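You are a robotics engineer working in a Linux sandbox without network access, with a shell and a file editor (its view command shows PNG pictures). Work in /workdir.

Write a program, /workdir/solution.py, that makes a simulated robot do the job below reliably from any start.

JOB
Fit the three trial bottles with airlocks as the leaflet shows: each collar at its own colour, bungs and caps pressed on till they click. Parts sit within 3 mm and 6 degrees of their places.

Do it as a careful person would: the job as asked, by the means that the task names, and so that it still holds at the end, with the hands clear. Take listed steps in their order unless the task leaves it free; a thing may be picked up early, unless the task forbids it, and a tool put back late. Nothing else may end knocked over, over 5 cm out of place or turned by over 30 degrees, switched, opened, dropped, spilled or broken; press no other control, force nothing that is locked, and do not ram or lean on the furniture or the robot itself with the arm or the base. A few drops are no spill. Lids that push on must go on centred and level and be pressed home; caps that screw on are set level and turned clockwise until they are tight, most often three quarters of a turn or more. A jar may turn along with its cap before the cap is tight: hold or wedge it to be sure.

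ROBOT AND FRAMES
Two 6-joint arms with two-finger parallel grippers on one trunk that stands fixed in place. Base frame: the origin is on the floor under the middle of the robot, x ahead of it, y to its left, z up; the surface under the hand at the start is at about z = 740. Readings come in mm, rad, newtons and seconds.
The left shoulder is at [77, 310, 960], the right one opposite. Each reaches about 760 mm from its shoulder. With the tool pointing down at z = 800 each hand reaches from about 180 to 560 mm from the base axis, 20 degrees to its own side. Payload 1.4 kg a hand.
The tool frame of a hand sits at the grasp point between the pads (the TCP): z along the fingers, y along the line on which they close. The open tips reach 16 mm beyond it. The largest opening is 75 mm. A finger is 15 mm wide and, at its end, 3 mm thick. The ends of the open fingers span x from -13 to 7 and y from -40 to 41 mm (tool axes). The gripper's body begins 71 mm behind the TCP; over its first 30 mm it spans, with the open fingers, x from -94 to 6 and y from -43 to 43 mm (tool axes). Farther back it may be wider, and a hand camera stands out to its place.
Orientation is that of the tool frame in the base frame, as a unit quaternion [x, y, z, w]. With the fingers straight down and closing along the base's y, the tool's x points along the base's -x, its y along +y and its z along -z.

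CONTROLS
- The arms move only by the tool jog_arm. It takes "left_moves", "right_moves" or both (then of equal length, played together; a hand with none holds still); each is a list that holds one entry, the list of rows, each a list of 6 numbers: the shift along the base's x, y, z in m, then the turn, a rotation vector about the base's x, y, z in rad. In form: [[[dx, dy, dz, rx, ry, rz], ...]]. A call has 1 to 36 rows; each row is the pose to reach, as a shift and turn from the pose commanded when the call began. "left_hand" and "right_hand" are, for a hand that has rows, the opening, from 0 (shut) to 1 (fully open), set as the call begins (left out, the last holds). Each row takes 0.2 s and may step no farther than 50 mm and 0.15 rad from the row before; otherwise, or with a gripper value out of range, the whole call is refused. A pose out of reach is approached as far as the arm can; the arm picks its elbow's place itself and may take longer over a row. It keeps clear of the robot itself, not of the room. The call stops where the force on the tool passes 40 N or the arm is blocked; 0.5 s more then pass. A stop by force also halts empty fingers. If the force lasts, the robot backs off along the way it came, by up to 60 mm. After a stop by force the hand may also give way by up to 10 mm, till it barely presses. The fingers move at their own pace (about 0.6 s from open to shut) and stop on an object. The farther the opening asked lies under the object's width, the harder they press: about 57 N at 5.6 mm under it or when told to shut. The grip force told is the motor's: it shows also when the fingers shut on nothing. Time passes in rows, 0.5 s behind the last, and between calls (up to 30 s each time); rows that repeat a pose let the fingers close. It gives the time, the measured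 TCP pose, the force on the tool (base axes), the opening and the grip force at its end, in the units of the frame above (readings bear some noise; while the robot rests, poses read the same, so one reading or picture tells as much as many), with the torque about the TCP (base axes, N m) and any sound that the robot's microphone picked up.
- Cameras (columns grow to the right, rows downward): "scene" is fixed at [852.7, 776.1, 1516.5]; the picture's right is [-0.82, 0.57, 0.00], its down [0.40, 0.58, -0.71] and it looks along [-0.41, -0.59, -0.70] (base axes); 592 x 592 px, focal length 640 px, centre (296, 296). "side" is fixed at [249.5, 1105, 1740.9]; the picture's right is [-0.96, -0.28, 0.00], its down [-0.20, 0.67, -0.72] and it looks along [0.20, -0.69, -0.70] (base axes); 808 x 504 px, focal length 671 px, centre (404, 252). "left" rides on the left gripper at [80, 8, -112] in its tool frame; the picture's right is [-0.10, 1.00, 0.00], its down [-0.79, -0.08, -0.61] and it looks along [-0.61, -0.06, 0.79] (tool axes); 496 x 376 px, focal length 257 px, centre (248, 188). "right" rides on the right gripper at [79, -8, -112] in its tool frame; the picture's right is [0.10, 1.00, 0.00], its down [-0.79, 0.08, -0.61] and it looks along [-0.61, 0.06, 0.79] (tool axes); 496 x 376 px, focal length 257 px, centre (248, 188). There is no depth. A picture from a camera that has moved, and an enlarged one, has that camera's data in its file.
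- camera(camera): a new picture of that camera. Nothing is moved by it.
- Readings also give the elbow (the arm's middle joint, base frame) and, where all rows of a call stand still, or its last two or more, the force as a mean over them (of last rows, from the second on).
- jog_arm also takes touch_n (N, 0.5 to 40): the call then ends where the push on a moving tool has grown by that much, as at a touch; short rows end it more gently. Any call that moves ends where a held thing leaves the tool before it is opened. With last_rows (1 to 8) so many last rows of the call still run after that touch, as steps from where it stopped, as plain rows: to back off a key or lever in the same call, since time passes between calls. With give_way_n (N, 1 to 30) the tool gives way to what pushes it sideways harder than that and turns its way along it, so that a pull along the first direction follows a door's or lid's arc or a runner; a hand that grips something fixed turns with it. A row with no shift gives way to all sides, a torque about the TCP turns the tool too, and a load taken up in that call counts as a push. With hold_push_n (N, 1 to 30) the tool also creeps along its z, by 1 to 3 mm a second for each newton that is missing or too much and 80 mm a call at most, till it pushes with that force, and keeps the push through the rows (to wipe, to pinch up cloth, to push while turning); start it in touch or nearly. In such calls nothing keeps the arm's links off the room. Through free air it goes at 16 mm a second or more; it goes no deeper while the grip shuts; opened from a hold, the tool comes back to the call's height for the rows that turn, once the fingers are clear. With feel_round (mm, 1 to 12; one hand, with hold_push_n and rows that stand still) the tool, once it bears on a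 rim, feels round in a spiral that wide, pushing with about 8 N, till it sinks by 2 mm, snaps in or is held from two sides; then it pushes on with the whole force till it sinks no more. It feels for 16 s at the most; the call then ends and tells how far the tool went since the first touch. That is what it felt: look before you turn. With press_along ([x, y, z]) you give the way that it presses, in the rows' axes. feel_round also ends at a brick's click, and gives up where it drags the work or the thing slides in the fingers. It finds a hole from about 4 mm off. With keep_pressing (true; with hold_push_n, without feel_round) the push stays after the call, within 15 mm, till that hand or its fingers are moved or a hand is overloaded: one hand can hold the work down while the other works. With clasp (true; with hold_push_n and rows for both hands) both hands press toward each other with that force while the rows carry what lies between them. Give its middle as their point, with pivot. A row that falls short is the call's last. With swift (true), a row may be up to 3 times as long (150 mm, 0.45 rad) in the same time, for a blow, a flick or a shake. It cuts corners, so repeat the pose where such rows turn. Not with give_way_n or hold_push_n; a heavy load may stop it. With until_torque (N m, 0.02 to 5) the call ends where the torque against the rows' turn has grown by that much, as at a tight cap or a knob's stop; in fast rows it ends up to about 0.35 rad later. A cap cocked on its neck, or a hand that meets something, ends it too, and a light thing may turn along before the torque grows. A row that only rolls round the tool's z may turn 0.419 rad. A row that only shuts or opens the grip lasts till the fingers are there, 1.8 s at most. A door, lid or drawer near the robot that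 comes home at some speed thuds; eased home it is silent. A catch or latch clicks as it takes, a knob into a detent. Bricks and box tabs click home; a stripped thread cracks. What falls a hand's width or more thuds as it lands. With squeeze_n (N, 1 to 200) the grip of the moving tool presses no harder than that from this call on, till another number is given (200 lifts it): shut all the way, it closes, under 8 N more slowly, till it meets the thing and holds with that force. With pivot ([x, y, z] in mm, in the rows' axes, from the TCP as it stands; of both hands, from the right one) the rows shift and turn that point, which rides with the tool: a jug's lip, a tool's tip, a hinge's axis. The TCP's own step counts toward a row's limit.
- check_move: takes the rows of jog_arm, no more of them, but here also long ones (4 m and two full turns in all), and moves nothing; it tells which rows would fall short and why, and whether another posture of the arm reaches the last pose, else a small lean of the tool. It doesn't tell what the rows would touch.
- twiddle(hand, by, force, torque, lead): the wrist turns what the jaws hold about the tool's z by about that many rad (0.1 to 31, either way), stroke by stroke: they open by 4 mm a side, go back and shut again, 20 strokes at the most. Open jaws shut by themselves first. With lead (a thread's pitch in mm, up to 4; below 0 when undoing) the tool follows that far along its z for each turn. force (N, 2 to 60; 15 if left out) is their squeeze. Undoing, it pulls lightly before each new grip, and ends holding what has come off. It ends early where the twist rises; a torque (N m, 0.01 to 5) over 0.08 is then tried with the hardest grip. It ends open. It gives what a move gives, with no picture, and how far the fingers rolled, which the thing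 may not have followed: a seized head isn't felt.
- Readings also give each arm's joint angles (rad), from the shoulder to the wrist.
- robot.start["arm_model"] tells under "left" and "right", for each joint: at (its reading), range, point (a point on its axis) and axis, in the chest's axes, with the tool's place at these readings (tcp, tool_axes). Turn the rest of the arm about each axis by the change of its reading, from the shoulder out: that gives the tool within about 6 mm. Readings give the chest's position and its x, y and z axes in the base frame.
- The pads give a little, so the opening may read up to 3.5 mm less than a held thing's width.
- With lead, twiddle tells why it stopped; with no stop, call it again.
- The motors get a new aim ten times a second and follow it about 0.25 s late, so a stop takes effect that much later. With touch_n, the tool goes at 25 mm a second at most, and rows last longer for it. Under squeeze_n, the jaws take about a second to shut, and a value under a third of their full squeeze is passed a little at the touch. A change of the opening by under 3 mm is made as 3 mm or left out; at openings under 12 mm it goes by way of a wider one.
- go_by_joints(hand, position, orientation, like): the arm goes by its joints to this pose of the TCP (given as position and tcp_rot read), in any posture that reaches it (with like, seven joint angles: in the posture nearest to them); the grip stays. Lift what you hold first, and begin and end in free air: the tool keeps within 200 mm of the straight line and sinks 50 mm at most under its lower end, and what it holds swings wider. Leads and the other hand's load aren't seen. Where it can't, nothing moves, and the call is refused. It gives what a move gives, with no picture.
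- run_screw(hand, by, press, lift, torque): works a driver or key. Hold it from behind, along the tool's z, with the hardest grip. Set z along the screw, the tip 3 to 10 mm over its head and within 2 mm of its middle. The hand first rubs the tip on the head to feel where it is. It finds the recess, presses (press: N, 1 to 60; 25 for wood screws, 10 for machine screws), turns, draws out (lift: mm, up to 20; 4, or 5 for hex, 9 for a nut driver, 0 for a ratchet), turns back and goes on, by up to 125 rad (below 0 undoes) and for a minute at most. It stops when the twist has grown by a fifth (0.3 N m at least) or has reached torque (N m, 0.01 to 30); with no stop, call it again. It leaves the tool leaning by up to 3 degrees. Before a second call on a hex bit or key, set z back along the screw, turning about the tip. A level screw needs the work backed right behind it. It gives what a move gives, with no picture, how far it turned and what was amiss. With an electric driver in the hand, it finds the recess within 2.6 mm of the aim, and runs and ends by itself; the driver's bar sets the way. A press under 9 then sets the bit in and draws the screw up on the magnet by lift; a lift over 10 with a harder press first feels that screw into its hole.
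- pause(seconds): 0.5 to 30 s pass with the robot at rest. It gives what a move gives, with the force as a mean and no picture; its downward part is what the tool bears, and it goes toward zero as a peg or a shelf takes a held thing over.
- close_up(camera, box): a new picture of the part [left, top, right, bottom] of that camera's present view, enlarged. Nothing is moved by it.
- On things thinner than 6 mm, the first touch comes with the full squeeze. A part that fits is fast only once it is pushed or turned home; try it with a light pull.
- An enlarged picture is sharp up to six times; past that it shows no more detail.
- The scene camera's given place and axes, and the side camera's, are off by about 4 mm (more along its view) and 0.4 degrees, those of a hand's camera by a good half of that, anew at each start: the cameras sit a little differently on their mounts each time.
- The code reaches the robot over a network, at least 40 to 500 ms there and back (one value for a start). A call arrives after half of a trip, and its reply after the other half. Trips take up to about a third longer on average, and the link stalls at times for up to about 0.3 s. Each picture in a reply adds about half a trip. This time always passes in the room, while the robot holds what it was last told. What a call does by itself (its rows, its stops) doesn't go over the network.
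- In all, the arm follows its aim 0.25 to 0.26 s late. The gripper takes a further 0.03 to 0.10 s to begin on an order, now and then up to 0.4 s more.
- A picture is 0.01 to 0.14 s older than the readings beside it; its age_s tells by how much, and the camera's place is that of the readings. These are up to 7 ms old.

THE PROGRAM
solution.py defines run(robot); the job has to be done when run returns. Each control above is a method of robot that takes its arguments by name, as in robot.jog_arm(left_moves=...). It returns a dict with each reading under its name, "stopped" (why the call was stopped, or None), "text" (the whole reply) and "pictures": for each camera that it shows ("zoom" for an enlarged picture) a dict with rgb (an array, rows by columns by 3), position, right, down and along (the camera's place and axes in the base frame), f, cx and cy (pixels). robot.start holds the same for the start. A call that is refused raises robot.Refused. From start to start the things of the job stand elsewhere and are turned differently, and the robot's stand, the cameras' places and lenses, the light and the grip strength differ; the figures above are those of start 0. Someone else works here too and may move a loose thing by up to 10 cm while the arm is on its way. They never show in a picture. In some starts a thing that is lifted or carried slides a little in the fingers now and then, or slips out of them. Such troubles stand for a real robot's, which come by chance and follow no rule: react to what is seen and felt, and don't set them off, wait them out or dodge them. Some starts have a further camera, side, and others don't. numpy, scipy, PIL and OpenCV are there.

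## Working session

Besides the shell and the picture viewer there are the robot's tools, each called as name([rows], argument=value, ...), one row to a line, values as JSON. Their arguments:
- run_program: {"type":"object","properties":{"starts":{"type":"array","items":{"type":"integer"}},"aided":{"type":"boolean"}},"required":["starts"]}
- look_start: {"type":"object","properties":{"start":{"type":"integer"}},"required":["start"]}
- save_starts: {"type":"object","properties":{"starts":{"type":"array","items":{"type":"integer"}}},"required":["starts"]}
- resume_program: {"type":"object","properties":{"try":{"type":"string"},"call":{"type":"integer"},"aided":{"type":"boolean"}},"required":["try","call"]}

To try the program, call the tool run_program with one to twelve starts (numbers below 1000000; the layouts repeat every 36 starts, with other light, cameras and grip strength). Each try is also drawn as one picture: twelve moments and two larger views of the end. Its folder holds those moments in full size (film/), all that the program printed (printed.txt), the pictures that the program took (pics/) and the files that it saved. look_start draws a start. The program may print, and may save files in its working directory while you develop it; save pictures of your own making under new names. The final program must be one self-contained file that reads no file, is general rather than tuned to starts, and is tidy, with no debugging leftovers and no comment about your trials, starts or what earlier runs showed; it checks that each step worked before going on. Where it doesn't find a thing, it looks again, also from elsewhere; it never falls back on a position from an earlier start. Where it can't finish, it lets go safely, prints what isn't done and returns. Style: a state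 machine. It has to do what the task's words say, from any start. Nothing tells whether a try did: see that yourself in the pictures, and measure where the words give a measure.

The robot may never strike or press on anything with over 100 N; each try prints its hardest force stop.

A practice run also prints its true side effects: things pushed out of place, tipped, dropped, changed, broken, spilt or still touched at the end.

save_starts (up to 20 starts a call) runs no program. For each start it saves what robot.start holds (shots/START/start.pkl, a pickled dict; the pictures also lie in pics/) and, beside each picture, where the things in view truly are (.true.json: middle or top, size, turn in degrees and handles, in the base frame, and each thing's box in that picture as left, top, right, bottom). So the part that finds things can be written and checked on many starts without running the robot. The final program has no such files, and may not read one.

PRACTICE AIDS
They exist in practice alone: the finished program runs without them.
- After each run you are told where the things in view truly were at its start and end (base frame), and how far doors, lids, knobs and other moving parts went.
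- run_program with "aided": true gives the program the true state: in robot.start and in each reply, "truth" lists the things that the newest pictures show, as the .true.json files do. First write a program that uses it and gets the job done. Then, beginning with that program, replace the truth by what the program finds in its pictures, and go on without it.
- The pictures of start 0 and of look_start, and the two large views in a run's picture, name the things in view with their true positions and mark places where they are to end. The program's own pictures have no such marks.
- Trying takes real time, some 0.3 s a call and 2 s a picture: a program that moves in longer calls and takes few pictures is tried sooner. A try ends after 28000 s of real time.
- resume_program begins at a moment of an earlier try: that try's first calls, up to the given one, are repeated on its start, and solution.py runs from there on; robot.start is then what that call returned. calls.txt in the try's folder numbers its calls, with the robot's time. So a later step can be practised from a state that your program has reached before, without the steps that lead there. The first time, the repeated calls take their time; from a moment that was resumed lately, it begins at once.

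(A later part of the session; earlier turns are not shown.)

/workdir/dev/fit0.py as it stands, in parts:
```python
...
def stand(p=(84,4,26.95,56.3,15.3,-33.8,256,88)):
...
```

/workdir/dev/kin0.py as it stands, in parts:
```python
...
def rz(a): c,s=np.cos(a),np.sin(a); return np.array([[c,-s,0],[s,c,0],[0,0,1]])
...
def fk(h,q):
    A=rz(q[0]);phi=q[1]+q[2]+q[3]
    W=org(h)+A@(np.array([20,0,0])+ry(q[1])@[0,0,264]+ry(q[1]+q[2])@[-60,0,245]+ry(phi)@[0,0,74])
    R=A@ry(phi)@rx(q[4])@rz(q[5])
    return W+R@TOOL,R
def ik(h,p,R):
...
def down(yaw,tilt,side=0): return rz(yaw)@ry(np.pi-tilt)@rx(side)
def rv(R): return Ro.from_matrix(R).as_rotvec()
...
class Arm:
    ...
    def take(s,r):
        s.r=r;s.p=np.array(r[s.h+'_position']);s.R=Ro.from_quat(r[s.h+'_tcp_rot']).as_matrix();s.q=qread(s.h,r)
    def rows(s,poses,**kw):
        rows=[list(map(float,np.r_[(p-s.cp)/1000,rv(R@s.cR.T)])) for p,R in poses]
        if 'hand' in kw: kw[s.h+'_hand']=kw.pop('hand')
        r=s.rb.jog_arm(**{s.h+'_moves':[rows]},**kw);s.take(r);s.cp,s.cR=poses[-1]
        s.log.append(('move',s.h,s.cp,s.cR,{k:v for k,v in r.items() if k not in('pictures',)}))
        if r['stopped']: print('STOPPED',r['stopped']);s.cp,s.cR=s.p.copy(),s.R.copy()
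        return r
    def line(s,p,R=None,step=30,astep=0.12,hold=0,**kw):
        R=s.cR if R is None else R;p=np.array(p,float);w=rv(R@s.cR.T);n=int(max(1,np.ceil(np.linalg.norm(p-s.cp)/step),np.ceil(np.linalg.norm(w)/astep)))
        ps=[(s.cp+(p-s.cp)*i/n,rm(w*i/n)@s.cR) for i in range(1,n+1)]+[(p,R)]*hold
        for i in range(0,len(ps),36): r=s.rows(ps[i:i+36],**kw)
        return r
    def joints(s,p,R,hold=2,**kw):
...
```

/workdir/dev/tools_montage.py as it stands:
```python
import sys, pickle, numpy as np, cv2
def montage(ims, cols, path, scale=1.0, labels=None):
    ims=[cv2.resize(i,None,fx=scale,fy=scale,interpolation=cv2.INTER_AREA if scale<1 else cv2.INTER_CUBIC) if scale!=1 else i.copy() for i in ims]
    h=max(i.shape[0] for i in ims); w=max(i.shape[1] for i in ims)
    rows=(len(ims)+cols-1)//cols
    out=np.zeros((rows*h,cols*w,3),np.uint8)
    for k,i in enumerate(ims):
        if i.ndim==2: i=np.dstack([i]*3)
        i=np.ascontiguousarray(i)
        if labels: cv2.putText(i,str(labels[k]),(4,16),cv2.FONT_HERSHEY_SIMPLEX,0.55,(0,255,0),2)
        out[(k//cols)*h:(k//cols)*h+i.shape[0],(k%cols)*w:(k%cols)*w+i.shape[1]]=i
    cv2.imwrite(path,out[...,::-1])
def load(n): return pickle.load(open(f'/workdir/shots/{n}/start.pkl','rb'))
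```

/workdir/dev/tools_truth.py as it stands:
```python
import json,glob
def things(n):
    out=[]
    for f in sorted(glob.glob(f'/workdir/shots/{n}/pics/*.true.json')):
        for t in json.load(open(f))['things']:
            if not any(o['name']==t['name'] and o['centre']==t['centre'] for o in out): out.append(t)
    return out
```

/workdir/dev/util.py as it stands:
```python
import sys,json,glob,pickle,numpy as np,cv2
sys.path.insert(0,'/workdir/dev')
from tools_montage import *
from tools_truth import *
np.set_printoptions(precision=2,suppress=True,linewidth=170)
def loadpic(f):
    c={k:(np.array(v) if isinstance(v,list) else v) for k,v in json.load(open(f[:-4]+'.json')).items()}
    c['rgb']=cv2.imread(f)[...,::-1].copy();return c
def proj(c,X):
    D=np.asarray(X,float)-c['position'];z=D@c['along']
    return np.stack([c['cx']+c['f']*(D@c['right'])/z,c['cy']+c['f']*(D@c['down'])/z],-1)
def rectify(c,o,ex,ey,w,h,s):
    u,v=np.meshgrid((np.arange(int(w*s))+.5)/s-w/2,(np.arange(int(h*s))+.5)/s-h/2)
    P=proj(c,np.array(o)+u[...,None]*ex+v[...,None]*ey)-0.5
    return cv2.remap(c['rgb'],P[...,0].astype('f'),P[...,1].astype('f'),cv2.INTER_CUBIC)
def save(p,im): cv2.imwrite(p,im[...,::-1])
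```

View /workdir/tmp/a.png

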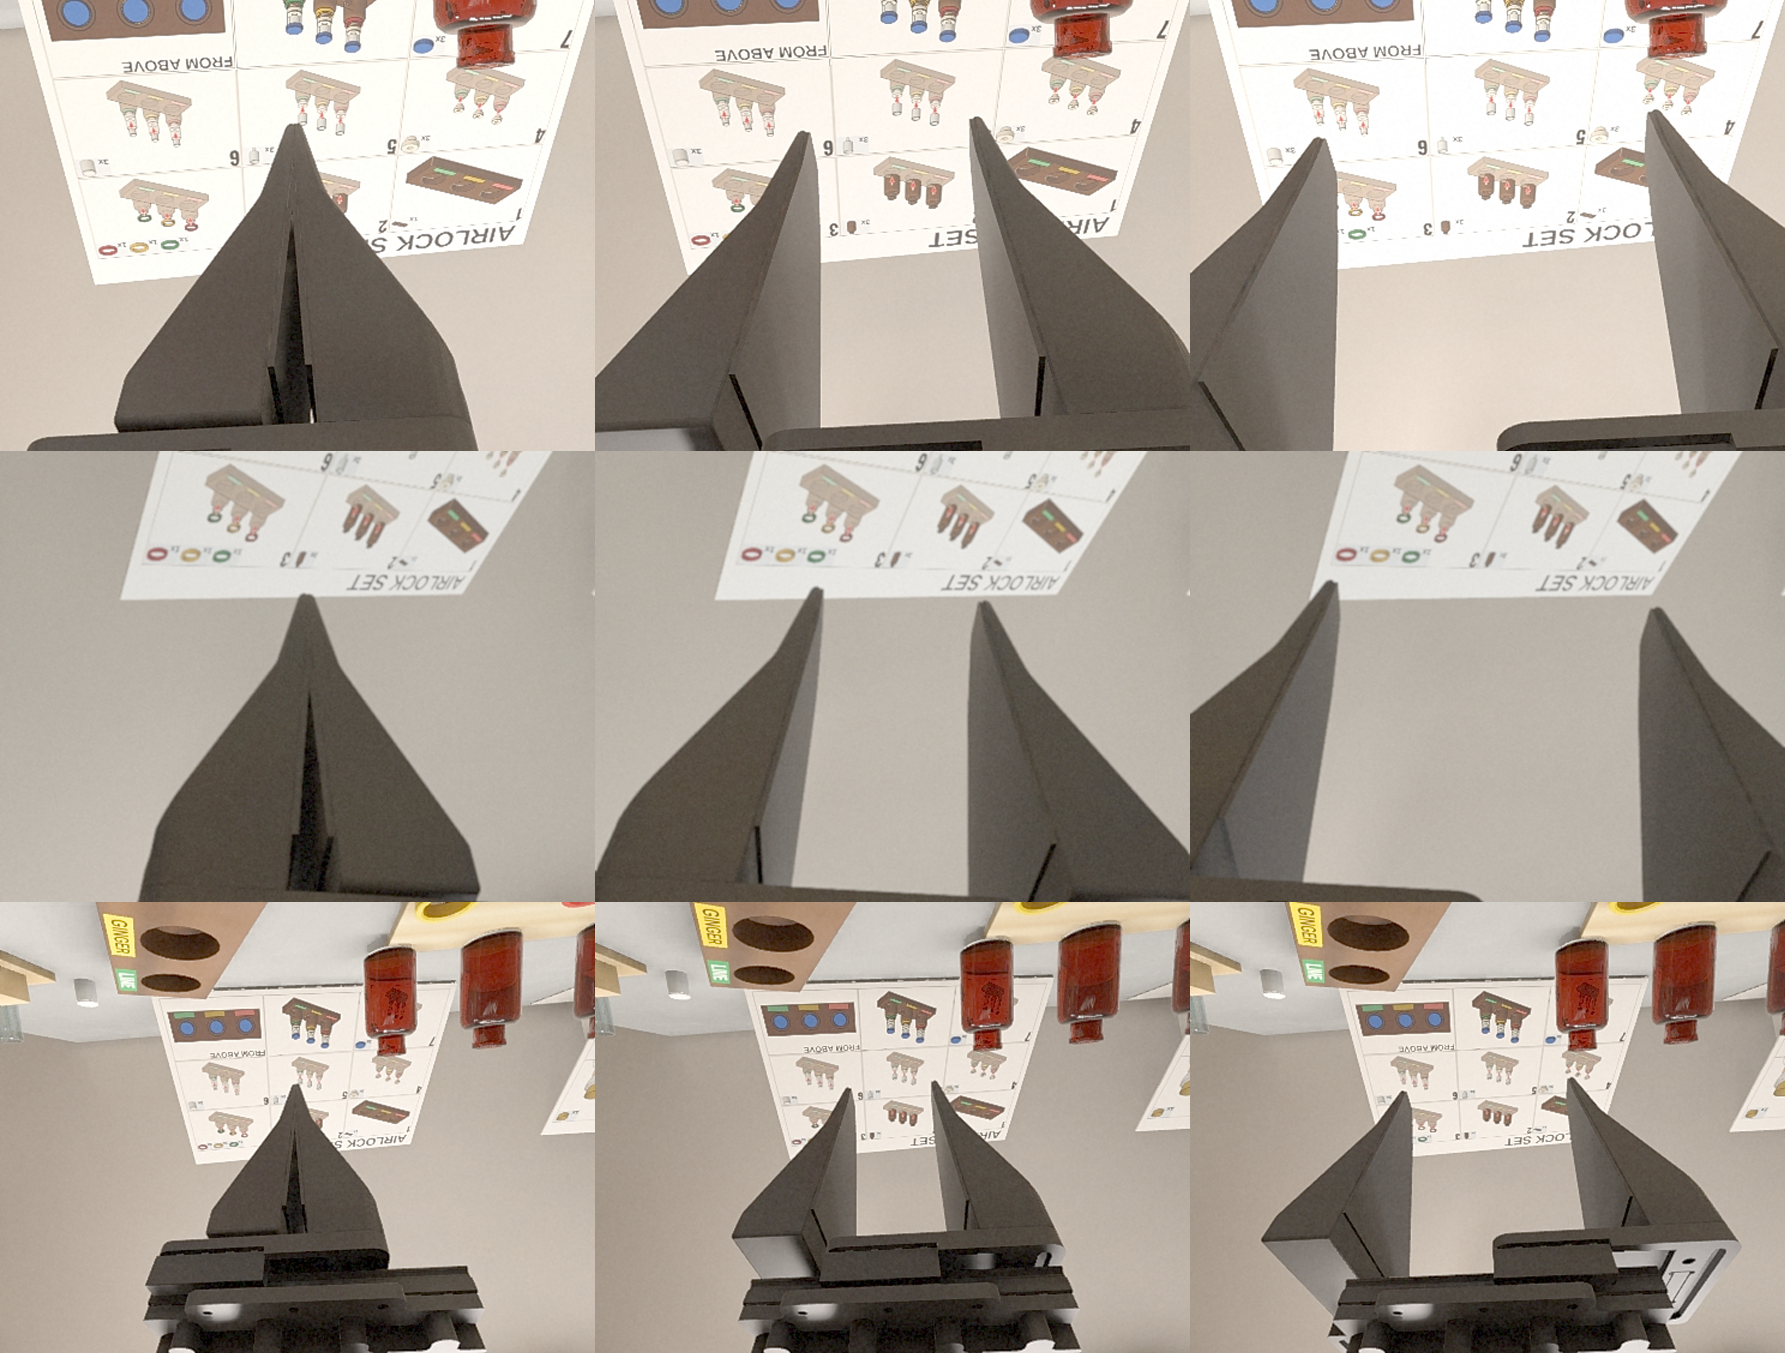

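```bash
cd /workdir; cat > solution.py <<'EOF'
import sys; sys.path.insert(0,'/workdir/dev')
from kin0 import *
np.set_printoptions(precision=1,suppress=True,linewidth=200,floatmode='fixed')
def run(robot):
    out=open('out.txt','w');log=[];A=Arm(robot,'left',log);h='left'
    def err(p,R): return '%s%s'%(A.p-p,np.degrees(rv(A.R@R.T)))
    for p,R in (([420,200,900.],down(-.25,.3)),([600,100,900.],down(-.35,.7)),([330,130,880.],down(.2,.2))):
        p=np.array(p);q=ik(h,p,R);print('POSE',p,np.degrees(q),file=out)
        for mode in ('pause','iter','dither1','dither2','dither3'):
            A.joints(p+[-30,30,50],rz(.2)@R,hold=0);A.joints(p,R,hold=2);s=[err(p,R)]
            if mode=='pause':
                for i in range(3): A.take(robot.pause(seconds=1.5));s.append(err(p,R))
            if mode=='iter':
                for i in range(6): A.line(A.cp+(p-A.p),R@A.R.T@A.cR,hold=1);s.append(err(p,R))
            if mode[:6]=='dither':
                amp=np.radians([.3,.6,.9,.9,.8,.9]);rep={'1':1,'2':2,'3':1}[mode[6]];n={'1':10,'2':8,'3':20}[mode[6]];k={'1':2,'2':1.3,'3':2}[mode[6]]
                sg=np.array([1,1,-1,1,1,1])
                ps=[fk(h,q+sg*amp*k*(1-i/n)*(-1)**i) for i in range(n) for _ in range(rep)]+[(p,R)]
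                A.rows(ps);s.append(err(p,R));s.append(str(np.degrees(A.q-q)))
                A.line(p,R,hold=2);s.append(err(p,R))
                A.line(p-[0,0,10],R,step=2.5);s.append('dn'+err(p-[0,0,10],R))
                A.line(p-[0,0,20],R,step=2.5);s.append('dn'+err(p-[0,0,20],R))
            print(mode,' | '.join(s),file=out)
    out.close()
EOF
```

```text
(no output)
```

run_program(starts=[0])

```text
start 0: the program ran to its end; ended at 148 s after 93 calls; force stops 0; side effects: none; picture: runs/008_start0/film.png
truly, at the start (base frame, mm): trial bottle stand middle [524.0, 170.0, 755.0], turned -30.0 degrees; amber bottle middle [606.0, 539.0, 800.0], turned -34.0 degrees; red collar middle [528.0, 461.0, 755.0], turned -32.0 degrees; airlock body middle [661.0, -193.0, 771.0], turned 138.0 degrees; airlock bell middle [534.0, -158.0, 763.0], turned 35.0 degrees; amber bottle middle [622.0, 439.0, 800.0], turned -164.0 degrees; yellow collar middle [530.0, 361.0, 755.0], turned -175.0 degrees; airlock body middle [629.0, -77.0, 771.0], turned 98.0 degrees; airlock bell middle [496.0, -207.0, 763.0], turned -63.0 degrees; amber bottle middle [632.0, 346.0, 800.0], turned -5.0 degrees; green collar middle [498.0, 537.0, 755.0], turned -88.0 degrees; airlock body middle [437.0, -117.0, 781.0], turned -131.0 degrees; airlock bell middle [652.0, 8.0, 753.0], turned 117.0 degrees; bung middle [347.0, 552.0, 756.0], turned 90.0 degrees; airlock cap middle [432.0, -26.0, 755.0], turned -120.0 degrees; bung middle [361.0, 394.0, 754.0], turned -95.0 degrees
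truly, at the end (base frame, mm): trial bottle stand middle [524.0, 170.0, 755.0], turned -30.0 degrees; amber bottle middle [606.0, 539.0, 800.0], turned -34.0 degrees; red collar middle [528.0, 461.0, 755.0], turned -32.0 degrees; airlock body middle [661.0, -193.0, 771.0], turned 138.0 degrees; airlock bell middle [534.0, -158.0, 763.0], turned 35.0 degrees; amber bottle middle [622.0, 439.0, 800.0], turned -164.0 degrees; yellow collar middle [530.0, 361.0, 755.0], turned -175.0 degrees; airlock body middle [629.0, -77.0, 771.0], turned 98.0 degrees; airlock bell middle [496.0, -207.0, 763.0], turned -63.0 degrees; amber bottle middle [632.0, 346.0, 800.0], turned -5.0 degrees; green collar middle [498.0, 537.0, 755.0], turned -88.0 degrees; airlock body middle [437.0, -117.0, 781.0], turned -131.0 degrees; airlock bell middle [652.0, 8.0, 753.0], turned 117.0 degrees; bung middle [347.0, 552.0, 756.0], turned 90.0 degrees; airlock cap middle [432.0, -26.0, 755.0], turned -120.0 degrees; bung middle [361.0, 394.0, 754.0], turned -95.0 degrees
```

```bash
cd /workdir; cat runs/008*/out.txt
```

```text
POSE [420.0 200.0 900.0] [-15.5  18.1 101.4  43.3  -0.4  -1.2]
pause [-2.6  2.6  1.7][0.5 0.3 0.8] | [-2.5  2.6  1.7][0.5 0.3 0.8] | [-2.4  2.5  1.8][0.5 0.3 0.8] | [-2.3  2.5  1.8][0.4 0.2 0.7]
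iter [-1.6  2.9 -1.0][0.5 0.3 0.8] | [0.8 0.3 0.3][-0.0  0.1  0.0] | [1.0 0.1 0.4][-0.0  0.1  0.0] | [ 0.5  0.3 -1.3][-0.1 -0.1 -0.3] | [-0.3 -1.4 -0.5][ 0.0 -0.2 -0.5] | [-0.1 -0.9 -0.1][-0.0 -0.2 -0.3] | [ 1.3 -1.0  0.9][-0.2 -0.5 -0.3]
dither1 [-1.5  3.5  3.0][0.3 0.0 0.9] | [ 0.2  0.7 -0.5][-0.0  0.0 -0.2] | [ 0.1  0.0  0.1 -0.1  0.1  0.3] | [ 0.2  0.7 -0.5][-0.0  0.0 -0.2] | dn[-0.6  1.5  2.6][-0.0  0.0 -0.1] | dn[-0.6  0.4  1.4][-0.0  0.0 -0.2]
dither2 [-1.7  2.8  1.5][ 0.4 -0.0  0.8] | [0.7 0.5 0.3][0.1 0.0 0.0] | [ 0.0  0.0 -0.1  0.1 -0.1  0.1] | [0.6 0.6 0.3][0.1 0.0 0.0] | dn[-0.9  0.5  1.5][ 0.2  0.3 -0.1] | dn[-1.3  0.5  0.9][ 0.2  0.3 -0.1]
dither3 [-0.2  1.5 -0.2][0.3 0.3 0.9] | [ 0.0 -0.2 -1.0][0.1 0.1 0.0] | [ 0.0  0.2 -0.0 -0.0  0.1 -0.0] | [ 0.0 -0.2 -1.0][0.1 0.1 0.0] | dn[0.0 0.0 2.4][0.1 0.1 0.0] | dn[-1.8  0.6  1.1][0.1 0.2 0.0]
POSE [600.0 100.0 900.0] [-20.4  44.5  67.5  27.9  -0.2  -0.2]
pause [-1.8  1.4 -1.5][0.3 0.2 1.0] | [ 0.0  0.5 -0.4][ 0.1 -0.0  1.0] | [ 0.1  0.4 -0.3][ 0.1 -0.0  1.0] | [ 0.2  0.3 -0.3][ 0.1 -0.0  1.0]
iter [-1.5  1.8  0.4][0.3 0.4 1.0] | [-0.3  0.1 -1.0][-0.2  0.1 -0.2] | [-0.1 -0.5 -0.5][-0.2 -0.0 -0.5] | [ 3.3 -2.2  4.5][-0.4 -0.7 -0.4] | [ 1.6 -0.5  1.6][-0.2 -0.4 -0.4] | [-0.4  0.7 -2.1][0.5 0.4 0.1] | [-3.4  1.2 -5.4][0.6 0.9 0.1]
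dither1 [-3.0  2.2  0.1][0.2 0.5 0.9] | [-1.2  0.5 -3.1][0.3 0.5 0.0] | [-0.0  0.3 -0.1  0.4 -0.1  0.1] | [-0.9  1.1 -3.0][0.2 0.4 0.1] | dn[-1.1  0.8  1.8][0.2 0.4 0.1] | dn[-1.5  1.6  2.2][0.2 0.3 0.1]
dither2 [-1.3  1.8  1.7][0.1 0.5 0.8] | [-0.3  0.3 -0.3][-0.0  0.1 -0.1] | [ 0.1  0.1 -0.1  0.2  0.1 -0.1] | [-0.3  0.3 -0.3][-0.0  0.1 -0.1] | dn[-1.6  1.1  2.1][0.0 0.4 0.0] | dn[-1.7  1.0  2.0][0.0 0.3 0.0]
dither3 [-1.1  0.7  3.1][0.3 0.5 0.9] | [-0.9  1.3 -0.9][0.1 0.4 0.1] | [ 0.1  0.0  0.0  0.3  0.0 -0.1] | [-1.1  1.4 -1.0][0.1 0.4 0.1] | dn[-1.5  1.6  1.9][0.1 0.4 0.1] | dn[-1.6  1.2  0.6][0.1 0.4 0.1]
POSE [330.0 130.0 880.0] [-31.0  13.3 111.9  46.3  -7.7 -41.9]
pause [2.3 3.5 1.8][0.4 0.2 0.5] | [2.6 3.3 1.7][0.4 0.1 0.5] | [2.6 3.3 1.6][0.4 0.1 0.5] | [2.5 3.3 1.6][0.4 0.1 0.5]
iter [-2.0  5.4  0.4][0.5 0.1 0.6] | [-0.2 -0.5 -0.5][ 0.2  0.1 -0.1] | [ 0.5 -1.5  0.6][ 0.0 -0.1 -0.2] | [ 0.3 -1.0  0.3][-0.0  0.0  0.1] | [ 0.6 -1.1  0.2][-0.2  0.0  0.1] | [ 0.6  0.4 -0.9][-0.2  0.0  0.1] | [ 1.9 -2.4  0.3][-0.3 -0.3 -0.2]
dither1 [1.3 0.9 0.7][0.5 0.3 0.7] | [-0.4 -0.2 -0.1][ 0.1  0.1 -0.1] | [-0.1  0.1 -0.1  0.2  0.0 -0.0] | [-0.4 -0.2  0.0][ 0.1  0.1 -0.1] | dn[-2.5  0.9  0.7][ 0.2  0.2 -0.0] | dn[-1.5  0.2  1.3][ 0.1  0.0 -0.0]
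dither2 [-3.6  0.4  1.6][ 0.4 -0.0  0.6] | [-0.3 -0.4  0.3][-0.1  0.0  0.1] | [-0.0 -0.1  0.0  0.1  0.0 -0.0] | [-0.3 -0.6  0.3][-0.1 -0.1  0.1] | dn[-0.8  0.0  1.2][0.1 0.2 0.1] | dn[-1.3  0.1  1.4][0.1 0.2 0.1]
dither3 [-2.9  1.7 -0.2][0.5 0.3 0.7] | [ 0.0 -0.5 -0.9][ 0.0  0.0 -0.0] | [-0.0  0.2  0.0 -0.0  0.0 -0.0] | [ 0.0 -0.5 -0.9][ 0.0  0.0 -0.0] | dn[-1.9  0.0  2.4][ 0.1  0.3 -0.0] | dn[-2.1  0.6  2.2][ 0.1  0.3 -0.0]
```

```bash
mkdir -p /workdir/src; cd /workdir/src; cat > 00_head.py <<'EOF'
"""Fit three trial bottles with airlocks, in the order that the leaflet shows.

Lengths are in mm and angles in rad. A pose is a 4x4 matrix. The world frame is the robot's
base frame, pinned to the bottle stand: both arms are calibrated against the stand.
"""
import heapq
import itertools
from dataclasses import dataclass, field
from functools import cached_property

import cv2
import numpy as np
from scipy.optimize import least_squares
from scipy.spatial import ConvexHull
from scipy.spatial.transform import Rotation

DEG = np.pi / 180
EX, EY, UP = np.eye(3)
EOF
cat > 10_geometry.py <<'EOF'
# ---------------------------------------------------------------------------------------------
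# Geometry
# ---------------------------------------------------------------------------------------------

def norm(v):
    return np.linalg.norm(v, axis=-1)


def unit(v):
    return v / (norm(v)[..., None] + 1e-12)


def angle_between(a, b):
    return np.arccos(np.clip(np.dot(a, b), -1, 1))


def shift(p):
    """The pose(s) that only translate by p."""
    p = np.asarray(p, float)
    pose = np.tile(np.eye(4), p.shape[:-1] + (1, 1))
    pose[..., :3, 3] = p
    return pose


def turn(axis, angle=1.0):
    """The pose(s) that only turn, by the rotation vector axis * angle."""
    vector = np.asarray(angle, float)[..., None] * axis
    pose = shift(np.zeros_like(vector))
    matrices = Rotation.from_rotvec(vector.reshape(-1, 3)).as_matrix()
    pose[..., :3, :3] = matrices.reshape(vector.shape + (3,))
    return pose


def inverse(pose):
    return np.linalg.inv(pose)


def apply(pose, points):
    """Points carried by a pose; n points and m poses give m x n points."""
    points = np.asarray(points, float)
    moved = np.atleast_2d(points) @ np.swapaxes(pose[..., :3, :3], -1, -2) + pose[..., None, :3, 3]
    return moved[..., 0, :] if points.ndim == 1 else moved


def nudge(pose, twist):
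    """A pose shifted by twist[:3] and turned about its own origin by twist[3:] (world axes)."""
    moved = turn(np.asarray(twist[3:], float)) @ pose
    moved[:3, 3] = pose[:3, 3] + twist[:3]
    return moved


def twist_between(start, end):
    rotation = Rotation.from_matrix(end[:3, :3] @ start[:3, :3].T).as_rotvec()
    return np.r_[end[:3, 3] - start[:3, 3], rotation]


def leaning(place, heading=0.0, tilt=0.0):
    """The pose at a place whose z axis leans by tilt towards a compass heading."""
    return shift(place) @ turn(UP, heading) @ turn(EY, tilt)


def line_points(start, end, step):
    count = max(2, int(norm(end - start) / step))
    share = (np.arange(count)[:, None] + 0.5) / count
    return start + share * (end - start), np.tile(unit(end - start), (count, 1))


def circle_points(radius, height, step):
    count = max(12, int(2 * np.pi * radius / step))
    angle = (np.arange(count) + 0.3) * 2 * np.pi / count
    cos, sin = np.cos(angle), np.sin(angle)
    return np.c_[radius * cos, radius * sin, np.full(count, height)], np.c_[-sin, cos, 0 * cos]


def joined(pieces):
    """One (points, tangents) pair from a list of them."""
    pieces = list(pieces) + [(np.zeros((0, 3)), np.zeros((0, 3)))]
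    return np.vstack([p[0] for p in pieces]), np.vstack([p[1] for p in pieces])


class Lathe:
    """A solid of revolution. Its (radius, height) profile runs outwards along the bottom first."""

    def __init__(self, profile, translucent=False, crease=25 * DEG):
        self.start = np.array(profile, float)
        self.height = self.start[:, 1].max()
        self.start[:, 1] -= self.height / 2
        self.end = np.roll(self.start, -1, axis=0)
        self.normal = unit((self.end - self.start)[:, ::-1] * [1, -1])
        self.level = (self.normal * self.start).sum(1)
        self.radius = self.start[:, 0].max()
        self.bound = norm(self.start).max()
        self.translucent, self.crease = translucent, crease

    def edges(self, eye, step):
        """Points and tangents of the creases and contours that show from a point of view."""
        pieces = []
        reach, bearing = np.hypot(eye[0], eye[1]), np.arctan2(eye[1], eye[0])
        for i, (radius, height) in enumerate(self.start):
            if radius > 0:
                points, tangents = circle_points(radius, height, step)
                seen_from = np.c_[points[:, :2] @ eye[:2] / radius, np.full(len(points), eye[2])]
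                before, after = (seen_from @ self.normal[k] > self.level[k] for k in (i - 1, i))
                sharp = angle_between(self.normal[i - 1], self.normal[i]) > self.crease
                shows = (before != after) | (sharp & (before | self.translucent))
                pieces.append((points[shows], tangents[shows]))
            outward, upward = self.normal[i]
            grazing = (self.level[i] - upward * eye[2]) / (outward * reach + 1e-9)
            if abs(grazing) < 1 and radius > 0 and norm(self.end[i] - self.start[i]) > step / 2:
                for side in (-1, 1):
                    spin = turn(UP, bearing + side * np.arccos(grazing))[:3, [0, 2]]
                    pieces.append(line_points(spin @ self.start[i], spin @ self.end[i], step))
        points, tangents = joined(pieces)
        shows = ~self.hides(points, eye)
        return points[shows], tangents[shows]

    def hides(self, points, eye):
        """Whether the solid stands between each point and the eye."""
        hidden = np.zeros(len(points), bool)
        if self.translucent:
            return hidden
        ray = unit(eye - points)
        outward, upward = self.normal.T
        base, slope = self.level - upward * points[:, 2:], -upward * ray[:, 2:]
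        flat, flat_ray = points[:, None, :2], ray[:, None, :2]
        a = outward ** 2 * (flat_ray ** 2).sum(2) - slope ** 2 + 1e-12
        b = outward ** 2 * (flat * flat_ray).sum(2) - base * slope
        c = outward ** 2 * (flat ** 2).sum(2) - base ** 2
        root = np.sqrt(np.maximum(b * b - a * c, 0))
        for far in ((-b + root) / a, (-b - root) / a):
            hit = points[:, None] + far[..., None] * ray[:, None]
            hit = np.dstack([norm(hit[..., :2]), hit[..., 2]])
            detour = norm(hit - self.start) + norm(hit - self.end) - norm(self.end - self.start)
            hidden |= ((detour < 1e-3) & (far > 0.7) & (far < norm(eye - points)[:, None])).any(1)
        return hidden

    @cached_property
    def distance_map(self):
        """Signed distance to the profile on a grid of 0.25 mm, with 20 mm of border."""
        outline = (self.start + [0, self.height / 2 + 20]) * 4 - 0.5
        size = (int(self.height + 40) * 4, int(self.radius + 20) * 4)
        inside = cv2.fillPoly(np.zeros(size, np.uint8), [np.int32(outline * 16)], 1, shift=4)
        return (cv2.distanceTransform(1 - inside, cv2.DIST_L2, 0)
                - cv2.distanceTransform(inside, cv2.DIST_L2, 0)) / 4

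    def distance(self, points):
        rows, columns = self.distance_map.shape
        column, row = norm(points[..., :2]) * 4, (points[..., 2] + self.height / 2 + 20) * 4
        near_column, near_row = np.clip(column, 0, columns - 1), np.clip(row, 0, rows - 1)
        return (self.distance_map[near_row.astype(int), near_column.astype(int)]
                + np.hypot(column - near_column, row - near_row) / 4)

    def surface(self, step):
        """Points spread over the surface."""
        rings = [point for start, end in zip(self.start, self.end)
                 for point in np.linspace(start, end, int(norm(end - start) / step) + 1, False)]
        return np.vstack([circle_points(radius, height, step)[0] for radius, height in rings])


class Block:
    """A convex solid, with markings (a function of the step that gives their edges) on top."""

    def __init__(self, corners, markings=None):
        self.corners = np.array(corners, float)
        hull = ConvexHull(self.corners)
        self.planes = np.unique(hull.equations.round(5), axis=0)
        self.bound = norm(self.corners).max()
        self.markings = markings
        self.creases = []
        for i, face in enumerate(hull.simplices):
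            for k, j in enumerate(hull.neighbors[i]):
                if i < j and hull.equations[i, :3] @ hull.equations[j, :3] < 0.99:
                    self.creases.append((self.corners[np.delete(face, k)], hull.equations[[i, j]]))

    def edges(self, eye, step):
        pieces = [line_points(*ends, step) for ends, faces in self.creases
                  if (faces[:, :3] @ eye + faces[:, 3] > 0).any()]
        return joined(pieces + (self.markings(step) if self.markings else []))

    def hides(self, points, eye):
        start = points @ self.planes[:, :3].T + self.planes[:, 3] + 0.05
        end = self.planes[:, :3] @ eye + self.planes[:, 3] + 0.05
        crossing = start / (start - end + 1e-12)
        enters = np.where(start > end, crossing, 0).max(1)
        leaves = np.where(start <= end, crossing, 1).min(1)
        return np.maximum(enters, 0) < np.minimum(leaves, 1)

    def distance(self, points):
        return (points @ self.planes[:, :3].T + self.planes[:, 3]).max(-1)


def box(xs, ys, zs, markings=None):
    return Block(list(itertools.product(xs, ys, zs)), markings)


@dataclass(eq=False)
class Thing:
    """A solid at a pose."""
    kind: str
    shape: object
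    pose: np.ndarray
    score: float = 0.0

    @property
    def place(self):
        return self.pose[:3, 3]

    @property
    def axis(self):
        return self.pose[:3, 2]

    def at(self, pose):
        return Thing(self.kind, self.shape, pose, self.score)

    def edges(self, eye, step):
        points, tangents = self.shape.edges(apply(inverse(self.pose), eye), step)
        return apply(self.pose, points), tangents @ self.pose[:3, :3].T

    def hides(self, points, eye):
        local = inverse(self.pose)
        return self.shape.hides(apply(local, points), apply(local, eye))

    def distance(self, points):
        return self.shape.distance((points - self.place) @ self.pose[:3, :3])
EOF
cat > 30_vision.py <<'EOF'
# ---------------------------------------------------------------------------------------------
# Pictures, and fitting solids to their edges
# ---------------------------------------------------------------------------------------------

def camera_pose(picture):
    axes = np.array([picture["right"], picture["down"], picture["along"]], float).T
    return shift(picture["position"]) @ turn(Rotation.from_matrix(axes).as_rotvec())


def sample(image, pixels):
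    """Values of an image at pixel positions of any shape; zero outside it."""
    flat = (pixels.reshape(-1, 2) - 0.5).astype(np.float32)
    grid = np.pad(flat, ((0, 256 - len(flat) % 256), (0, 0))).reshape(-1, 256, 2)
    values = cv2.remap(image, grid, None, cv2.INTER_LINEAR)
    return values.reshape((-1,) + image.shape[2:])[:len(flat)].reshape(
        pixels.shape[:-1] + image.shape[2:])


class View:
    """A picture, its camera's pose, how well that is known, and the robot's parts before it."""

    def __init__(self, picture, pose, doubt, screens=()):
        self.rgb, self.focal = picture["rgb"], picture["f"]
        self.centre = np.array([picture["cx"], picture["cy"]], float)
        self.size = np.array(self.rgb.shape[1::-1])
        self.pose, self.doubt, self.screens = pose, doubt, list(screens)

    @property
    def eye(self):
        return self.pose[:3, 3]

    def project(self, points):
        local = (points - self.eye) @ self.pose[:3, :3]
        return self.centre + self.focal * local[..., :2] / np.maximum(local[..., 2:], 1e-3)

    def ray(self, pixels):
        local = (np.asarray(pixels, float) - self.centre) / self.focal
        return unit(local @ self.pose[:3, :2].T + self.pose[:3, 2])

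    def on_level(self, pixels, height):
        ray = self.ray(pixels)
        return self.eye + ray * (height - self.eye[2]) / np.minimum(ray[..., 2:], -1e-3)

    def scale(self, point):
        """Pixels per mm at a point."""
        return self.focal / max((point - self.eye) @ self.pose[:3, 2], 1.0)

    def shows(self, points, others=(), border=3):
        pixels = self.project(points)
        shown = ((pixels > border) & (pixels < self.size - border)).all(-1)
        for thing in itertools.chain(self.screens, others):
            towards = thing.place - self.eye
            if (norm(np.cross(unit(points - self.eye), towards)) < thing.shape.bound).any():
                shown &= ~thing.hides(points, self.eye)
        return shown

    def outline(self, thing, step, others=()):
        """A thing's visible edges: their points, pixels and normals in the picture."""
        points, tangents = thing.edges(self.eye, step)
        shown = self.shows(points, others)
        points, pixels = points[shown], self.project(points[shown])
        along = unit(self.project(points + 0.1 * tangents[shown]) - pixels)
        return points, pixels, along[:, ::-1] * [-1, 1]

    @cached_property
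    def smooth(self):
        return cv2.GaussianBlur(self.rgb.astype(np.float32), (0, 0), 0.9)

    @cached_property
    def tensor(self):
        """Colour gradient as (cos, sin) of its doubled angle times its square, and the square."""
        dx, dy = (cv2.Sobel(self.smooth, cv2.CV_32F, k, 1 - k, scale=1 / 8) for k in (1, 0))
        return np.dstack([(dx * dx - dy * dy).sum(2), 2 * (dx * dy).sum(2),
                          (dx * dx + dy * dy).sum(2)])

    @cached_property
    def faint(self):
        """The squared gradient at which an edge begins to stand out from the grain."""
        return max(8 * float(np.percentile(self.tensor[::3, ::3, 2], 35)), 3.0)

    @cached_property
    def directions(self):
        """Edge direction as a doubled angle, of length 1 on clear edges and 0 on blank ground."""
        return self.tensor[..., :2] / (self.tensor[..., 2:] + self.faint)

    def find_edges(self, pixels, normals, reach):
        """How far along each normal the likeliest edge lies, and how clear it is (0 to 1)."""
        steps = np.linspace(-reach - 1, reach + 1, 4 * int(min(reach, 10)) + 9)
        tensor = sample(self.tensor, pixels[:, None] + steps[:, None] * normals[:, None])
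        across = (tensor[..., :2] * doubled(normals)[:, None]).sum(2)
        strength = np.maximum(across + tensor[..., 2], 0) ** 0.5
        clear = np.clip(across / (tensor[..., 2] + self.faint), 0, 1)
        left, middle, right = strength[:, :-2], strength[:, 1:-1], strength[:, 2:]
        merit = ((middle > left) & (middle >= right)) * clear[:, 1:-1] * middle ** 0.3
        merit = merit * np.exp(-(steps[1:-1] / reach) ** 2)
        best = (np.arange(len(pixels)), merit.argmax(1))
        bend = np.minimum(left[best] - 2 * middle[best] + right[best], -1e-6)
        fine = np.clip((left[best] - right[best]) / (2 * bend), -1, 1) * (steps[1] - steps[0])
        return steps[1:-1][best[1]] + fine, clear[:, 1:-1][best] * (merit[best] > 0)


def doubled(normals):
    return np.stack([normals[..., 0] ** 2 - normals[..., 1] ** 2,
                     2 * normals[..., 0] * normals[..., 1]], -1)


@dataclass
class Fit:
    """A fitted thing: the share of its visible edges that were found, and the pose's information."""
    thing: Thing
    match: float
    seen: float
    information: np.ndarray


def fit(thing, views, spread, reaches, others=(), anchor=None):
    """Move a thing till its edges lie on those in the pictures.

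    spread: how far its shift (mm) and turn (rad) may lie from the anchor, its present pose if
    none is given. reaches: how far to look for edges (mm), round by round. Each picture may
    slide by its doubt and swell a little, as camera poses and edge places are not exact.
    """
    anchor, pose = thing.pose if anchor is None else anchor, thing.pose
    step = max(thing.shape.bound / 25, 1.0)
    prior = np.concatenate([spread] + [[v.doubt, v.doubt, 0.004] for v in views]) ** -2.0
    slack = np.zeros((len(views), 3))
    for reach in reaches:
        rows, gaps, weights, widths = [], [], [], []
        for k, view in enumerate(views):
            points, pixels, normals = view.outline(thing.at(pose), step, others)
            scale, middle = view.scale(pose[:3, 3]), view.project(pose[:3, 3])
            sliding = np.c_[normals * scale, ((pixels - middle) * normals).sum(1)]
            pixels = pixels + slack[k, :2] * scale + slack[k, 2] * (pixels - middle)
            window = max(reach * scale, 1.5)
            gap, clear = view.find_edges(pixels, normals, window)
            depth = (points - view.eye) @ view.pose[:3, 2]
            sight = ((pixels - view.centre) * normals).sum(1)
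            push = np.c_[normals * view.focal, -sight] @ view.pose[:3, :3].T / depth[:, None]
            row = np.zeros((len(points), len(prior)))
            row[:, :6] = np.c_[push, np.cross(points - pose[:3, 3], push)]
            row[:, 6 + 3 * k:9 + 3 * k] = sliding
            noise = max(0.5, 0.15 * scale)
            rows.append(row / noise)
            gaps.append(gap / noise)
            weights.append(clear)
            widths.append(np.full(len(points), max(0.4 * window / noise, 1.2)))
        rows, gaps, weights, widths = map(np.concatenate, (rows, gaps, weights, widths))
        state = np.r_[twist_between(anchor, pose), slack.ravel()]
        change = np.zeros(len(prior))
        for _ in range(4):
            trust = weights / (1 + ((gaps - rows @ change) / widths) ** 2) ** 2
            hessian = rows.T @ (rows * trust[:, None]) / 4 + np.diag(prior)
            change = np.linalg.solve(hessian, rows.T @ (trust * gaps) / 4 - prior * state)
        pose, slack = nudge(pose, change[:6]), slack + change[6:].reshape(-1, 3)
    found = np.sqrt(weights) * (abs(gaps - rows @ change) < 1.5)
    information = np.linalg.inv(np.linalg.inv(hessian)[:6, :6])
    return Fit(thing.at(pose), found.sum() / max(len(found), 1), len(found) * step, information)
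EOF
cat > /workdir/dev/build.py <<'EOF'
import glob,sys
def source(): return '\n\n'.join(open(f).read().rstrip('\n')+'\n' for f in sorted(glob.glob('/workdir/src/[0-9]*.py')))
def load():
    s=source();open('/workdir/dev/lib.py','w').write(s)
if __name__=='__main__':
    load()
    if len(sys.argv)>1: open('/workdir/solution.py','w').write(source())
EOF
cd ../dev; python3 build.py; cat > prof.py <<'EOF'
from util import *
from lib import *
import kin0
PR={
'bung':[(4.75,0),(9.3,0),(10.8,2.5),(10.8,14),(16.2,14),(17,14.8),(17,24.2),(16.2,25),(6.2,25),(4.75,23)],
'bell':[(8,0),(10.5,0),(10.5,24.7),(9.7,25.5),(0,25.5),(0,23.5),(8,23.5)],
'body':[(0,0),(3.3,0),(4.4,1.5),(4.4,20),(16,20),(16,63),(14,63),(14,23),(6,23),(6,51),(0,51)],
'cap':[(16.5,0),(18.5,0),(18.5,10),(17.5,11),(0,11),(0,9),(16.5,9)],
'collar':[(16,0),(21,0),(21,10.2),(20.2,11),(17,11),(16,10)],
'bottle':[(0,0),(24,0),(26,2),(26,72),(25,76),(21,79),(14,81),(14,94),(15,95),(15,99),(14,100),(11.5,100),(11,99),(11,80),(0,80)]}
CAL={(6,'left'):[0.19,0.55,-0.2,3.72,0.51,3.68,12.39,-0.99,-1.38],(6,'right'):[-0.85,0.1,0.13,-0.84,-0.63,3.33,-7.97,4.09,2.68],(0,'left'):[-0.06,-0.26,0.66,1.42,1.04,-1.8,9.43,5.19,-1.07],(0,'right'):[-0.55,0.08,-0.81,5.53,0.56,1.83,10.96,-1.59,-9.07]}
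def T_(p,R): T=np.eye(4);T[:3,:3]=R;T[:3,3]=p;return T
def draw(v,th,others=(),s=2,im=None,col=(0,255,0)):
    if im is None: im=cv2.resize(v.rgb,None,fx=s,fy=s,interpolation=cv2.INTER_CUBIC)
    for u in v.outline(th,1.0,others)[1]: cv2.circle(im,(int(u[0]*s),int(u[1]*s)),1,col,-1)
    return im
def crop(im,u,r,out=300): return cv2.resize(cv2.getRectSubPix(im,(int(2*r),int(2*r)),(float(u[0]),float(u[1]))),(out,out),interpolation=cv2.INTER_AREA)
if __name__=='__main__':
  data=[]
  for n in (6,0):
    log=pickle.load(open(f'/workdir/runs/006_start{n}/log.pkl','rb'))
    for i,l in enumerate(log):
        if l[0]!='part' or 'stand' in l[3]['name']: continue
        t=l[3];kind=t['name'].split()[-1];P=camera_pose(l[2])
        if l[1] in('left','right'):
            x=np.array(CAL[n,l[1]]);q=log[i-1][3];A=T_(*kin0.fk(l[1],q));B=shift(x[6:])@T_(*kin0.fk(l[1],q+x[:6]*DEG));P=B@inverse(A)@P
        v=View(l[2],P,3.0);sh=Lathe(PR[kind],kind=='body');best=None
        for hd in (np.radians(t['yaw']+np.array([90,-90])) if 0 else np.arange(0,6.28,.2) if t['tilt'] else [0]):
            th=Thing(kind,sh,leaning(t['centre'],hd,t['tilt']*DEG));_,u,nn=v.outline(th,2)
            if len(u)<10: continue
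            g=np.arange(-14,14.1,.5)*v.scale(th.place);G=np.stack(np.meshgrid(g,g),-1).reshape(-1,1,2)
            sc=(sample(v.directions,u+G)*doubled(nn)).sum(2).mean(1);k=sc.argmax()
            if best is None or sc[k]>best[0]: best=(sc[k],th,G[k,0])
        if best is None: continue
        sc,th,d=best;p=th.place+v.pose[:3,:2]@d/v.scale(th.place);th=th.at(shift(p-th.place)@th.pose)
        F=fit(th,[v],np.array([2,2,2]+[.1 if t['tilt'] else .005]*3),[2,2,1.5,1,1,.7,.5])
        data.append((kind,v,F,t,l[1],n,i))
  pickle.dump(data,open('/workdir/tmp/prof.pkl','wb'))
  D=sorted([d for d in data if d[4] in('left','right')],key=lambda d:d[0])
  montage([crop(draw(v,F.thing),v.project(F.thing.place)*2,F.thing.shape.bound*v.scale(F.thing.place)*2.3) for k,v,F,*_ in D],6,'/workdir/tmp/a.png',1,['%s %.2f'%(d[0],d[2].match) for d in D])
EOF
time python3 prof.py
```

```text
real	0m24.849s
user	0m22.532s
sys	0m4.107s
```

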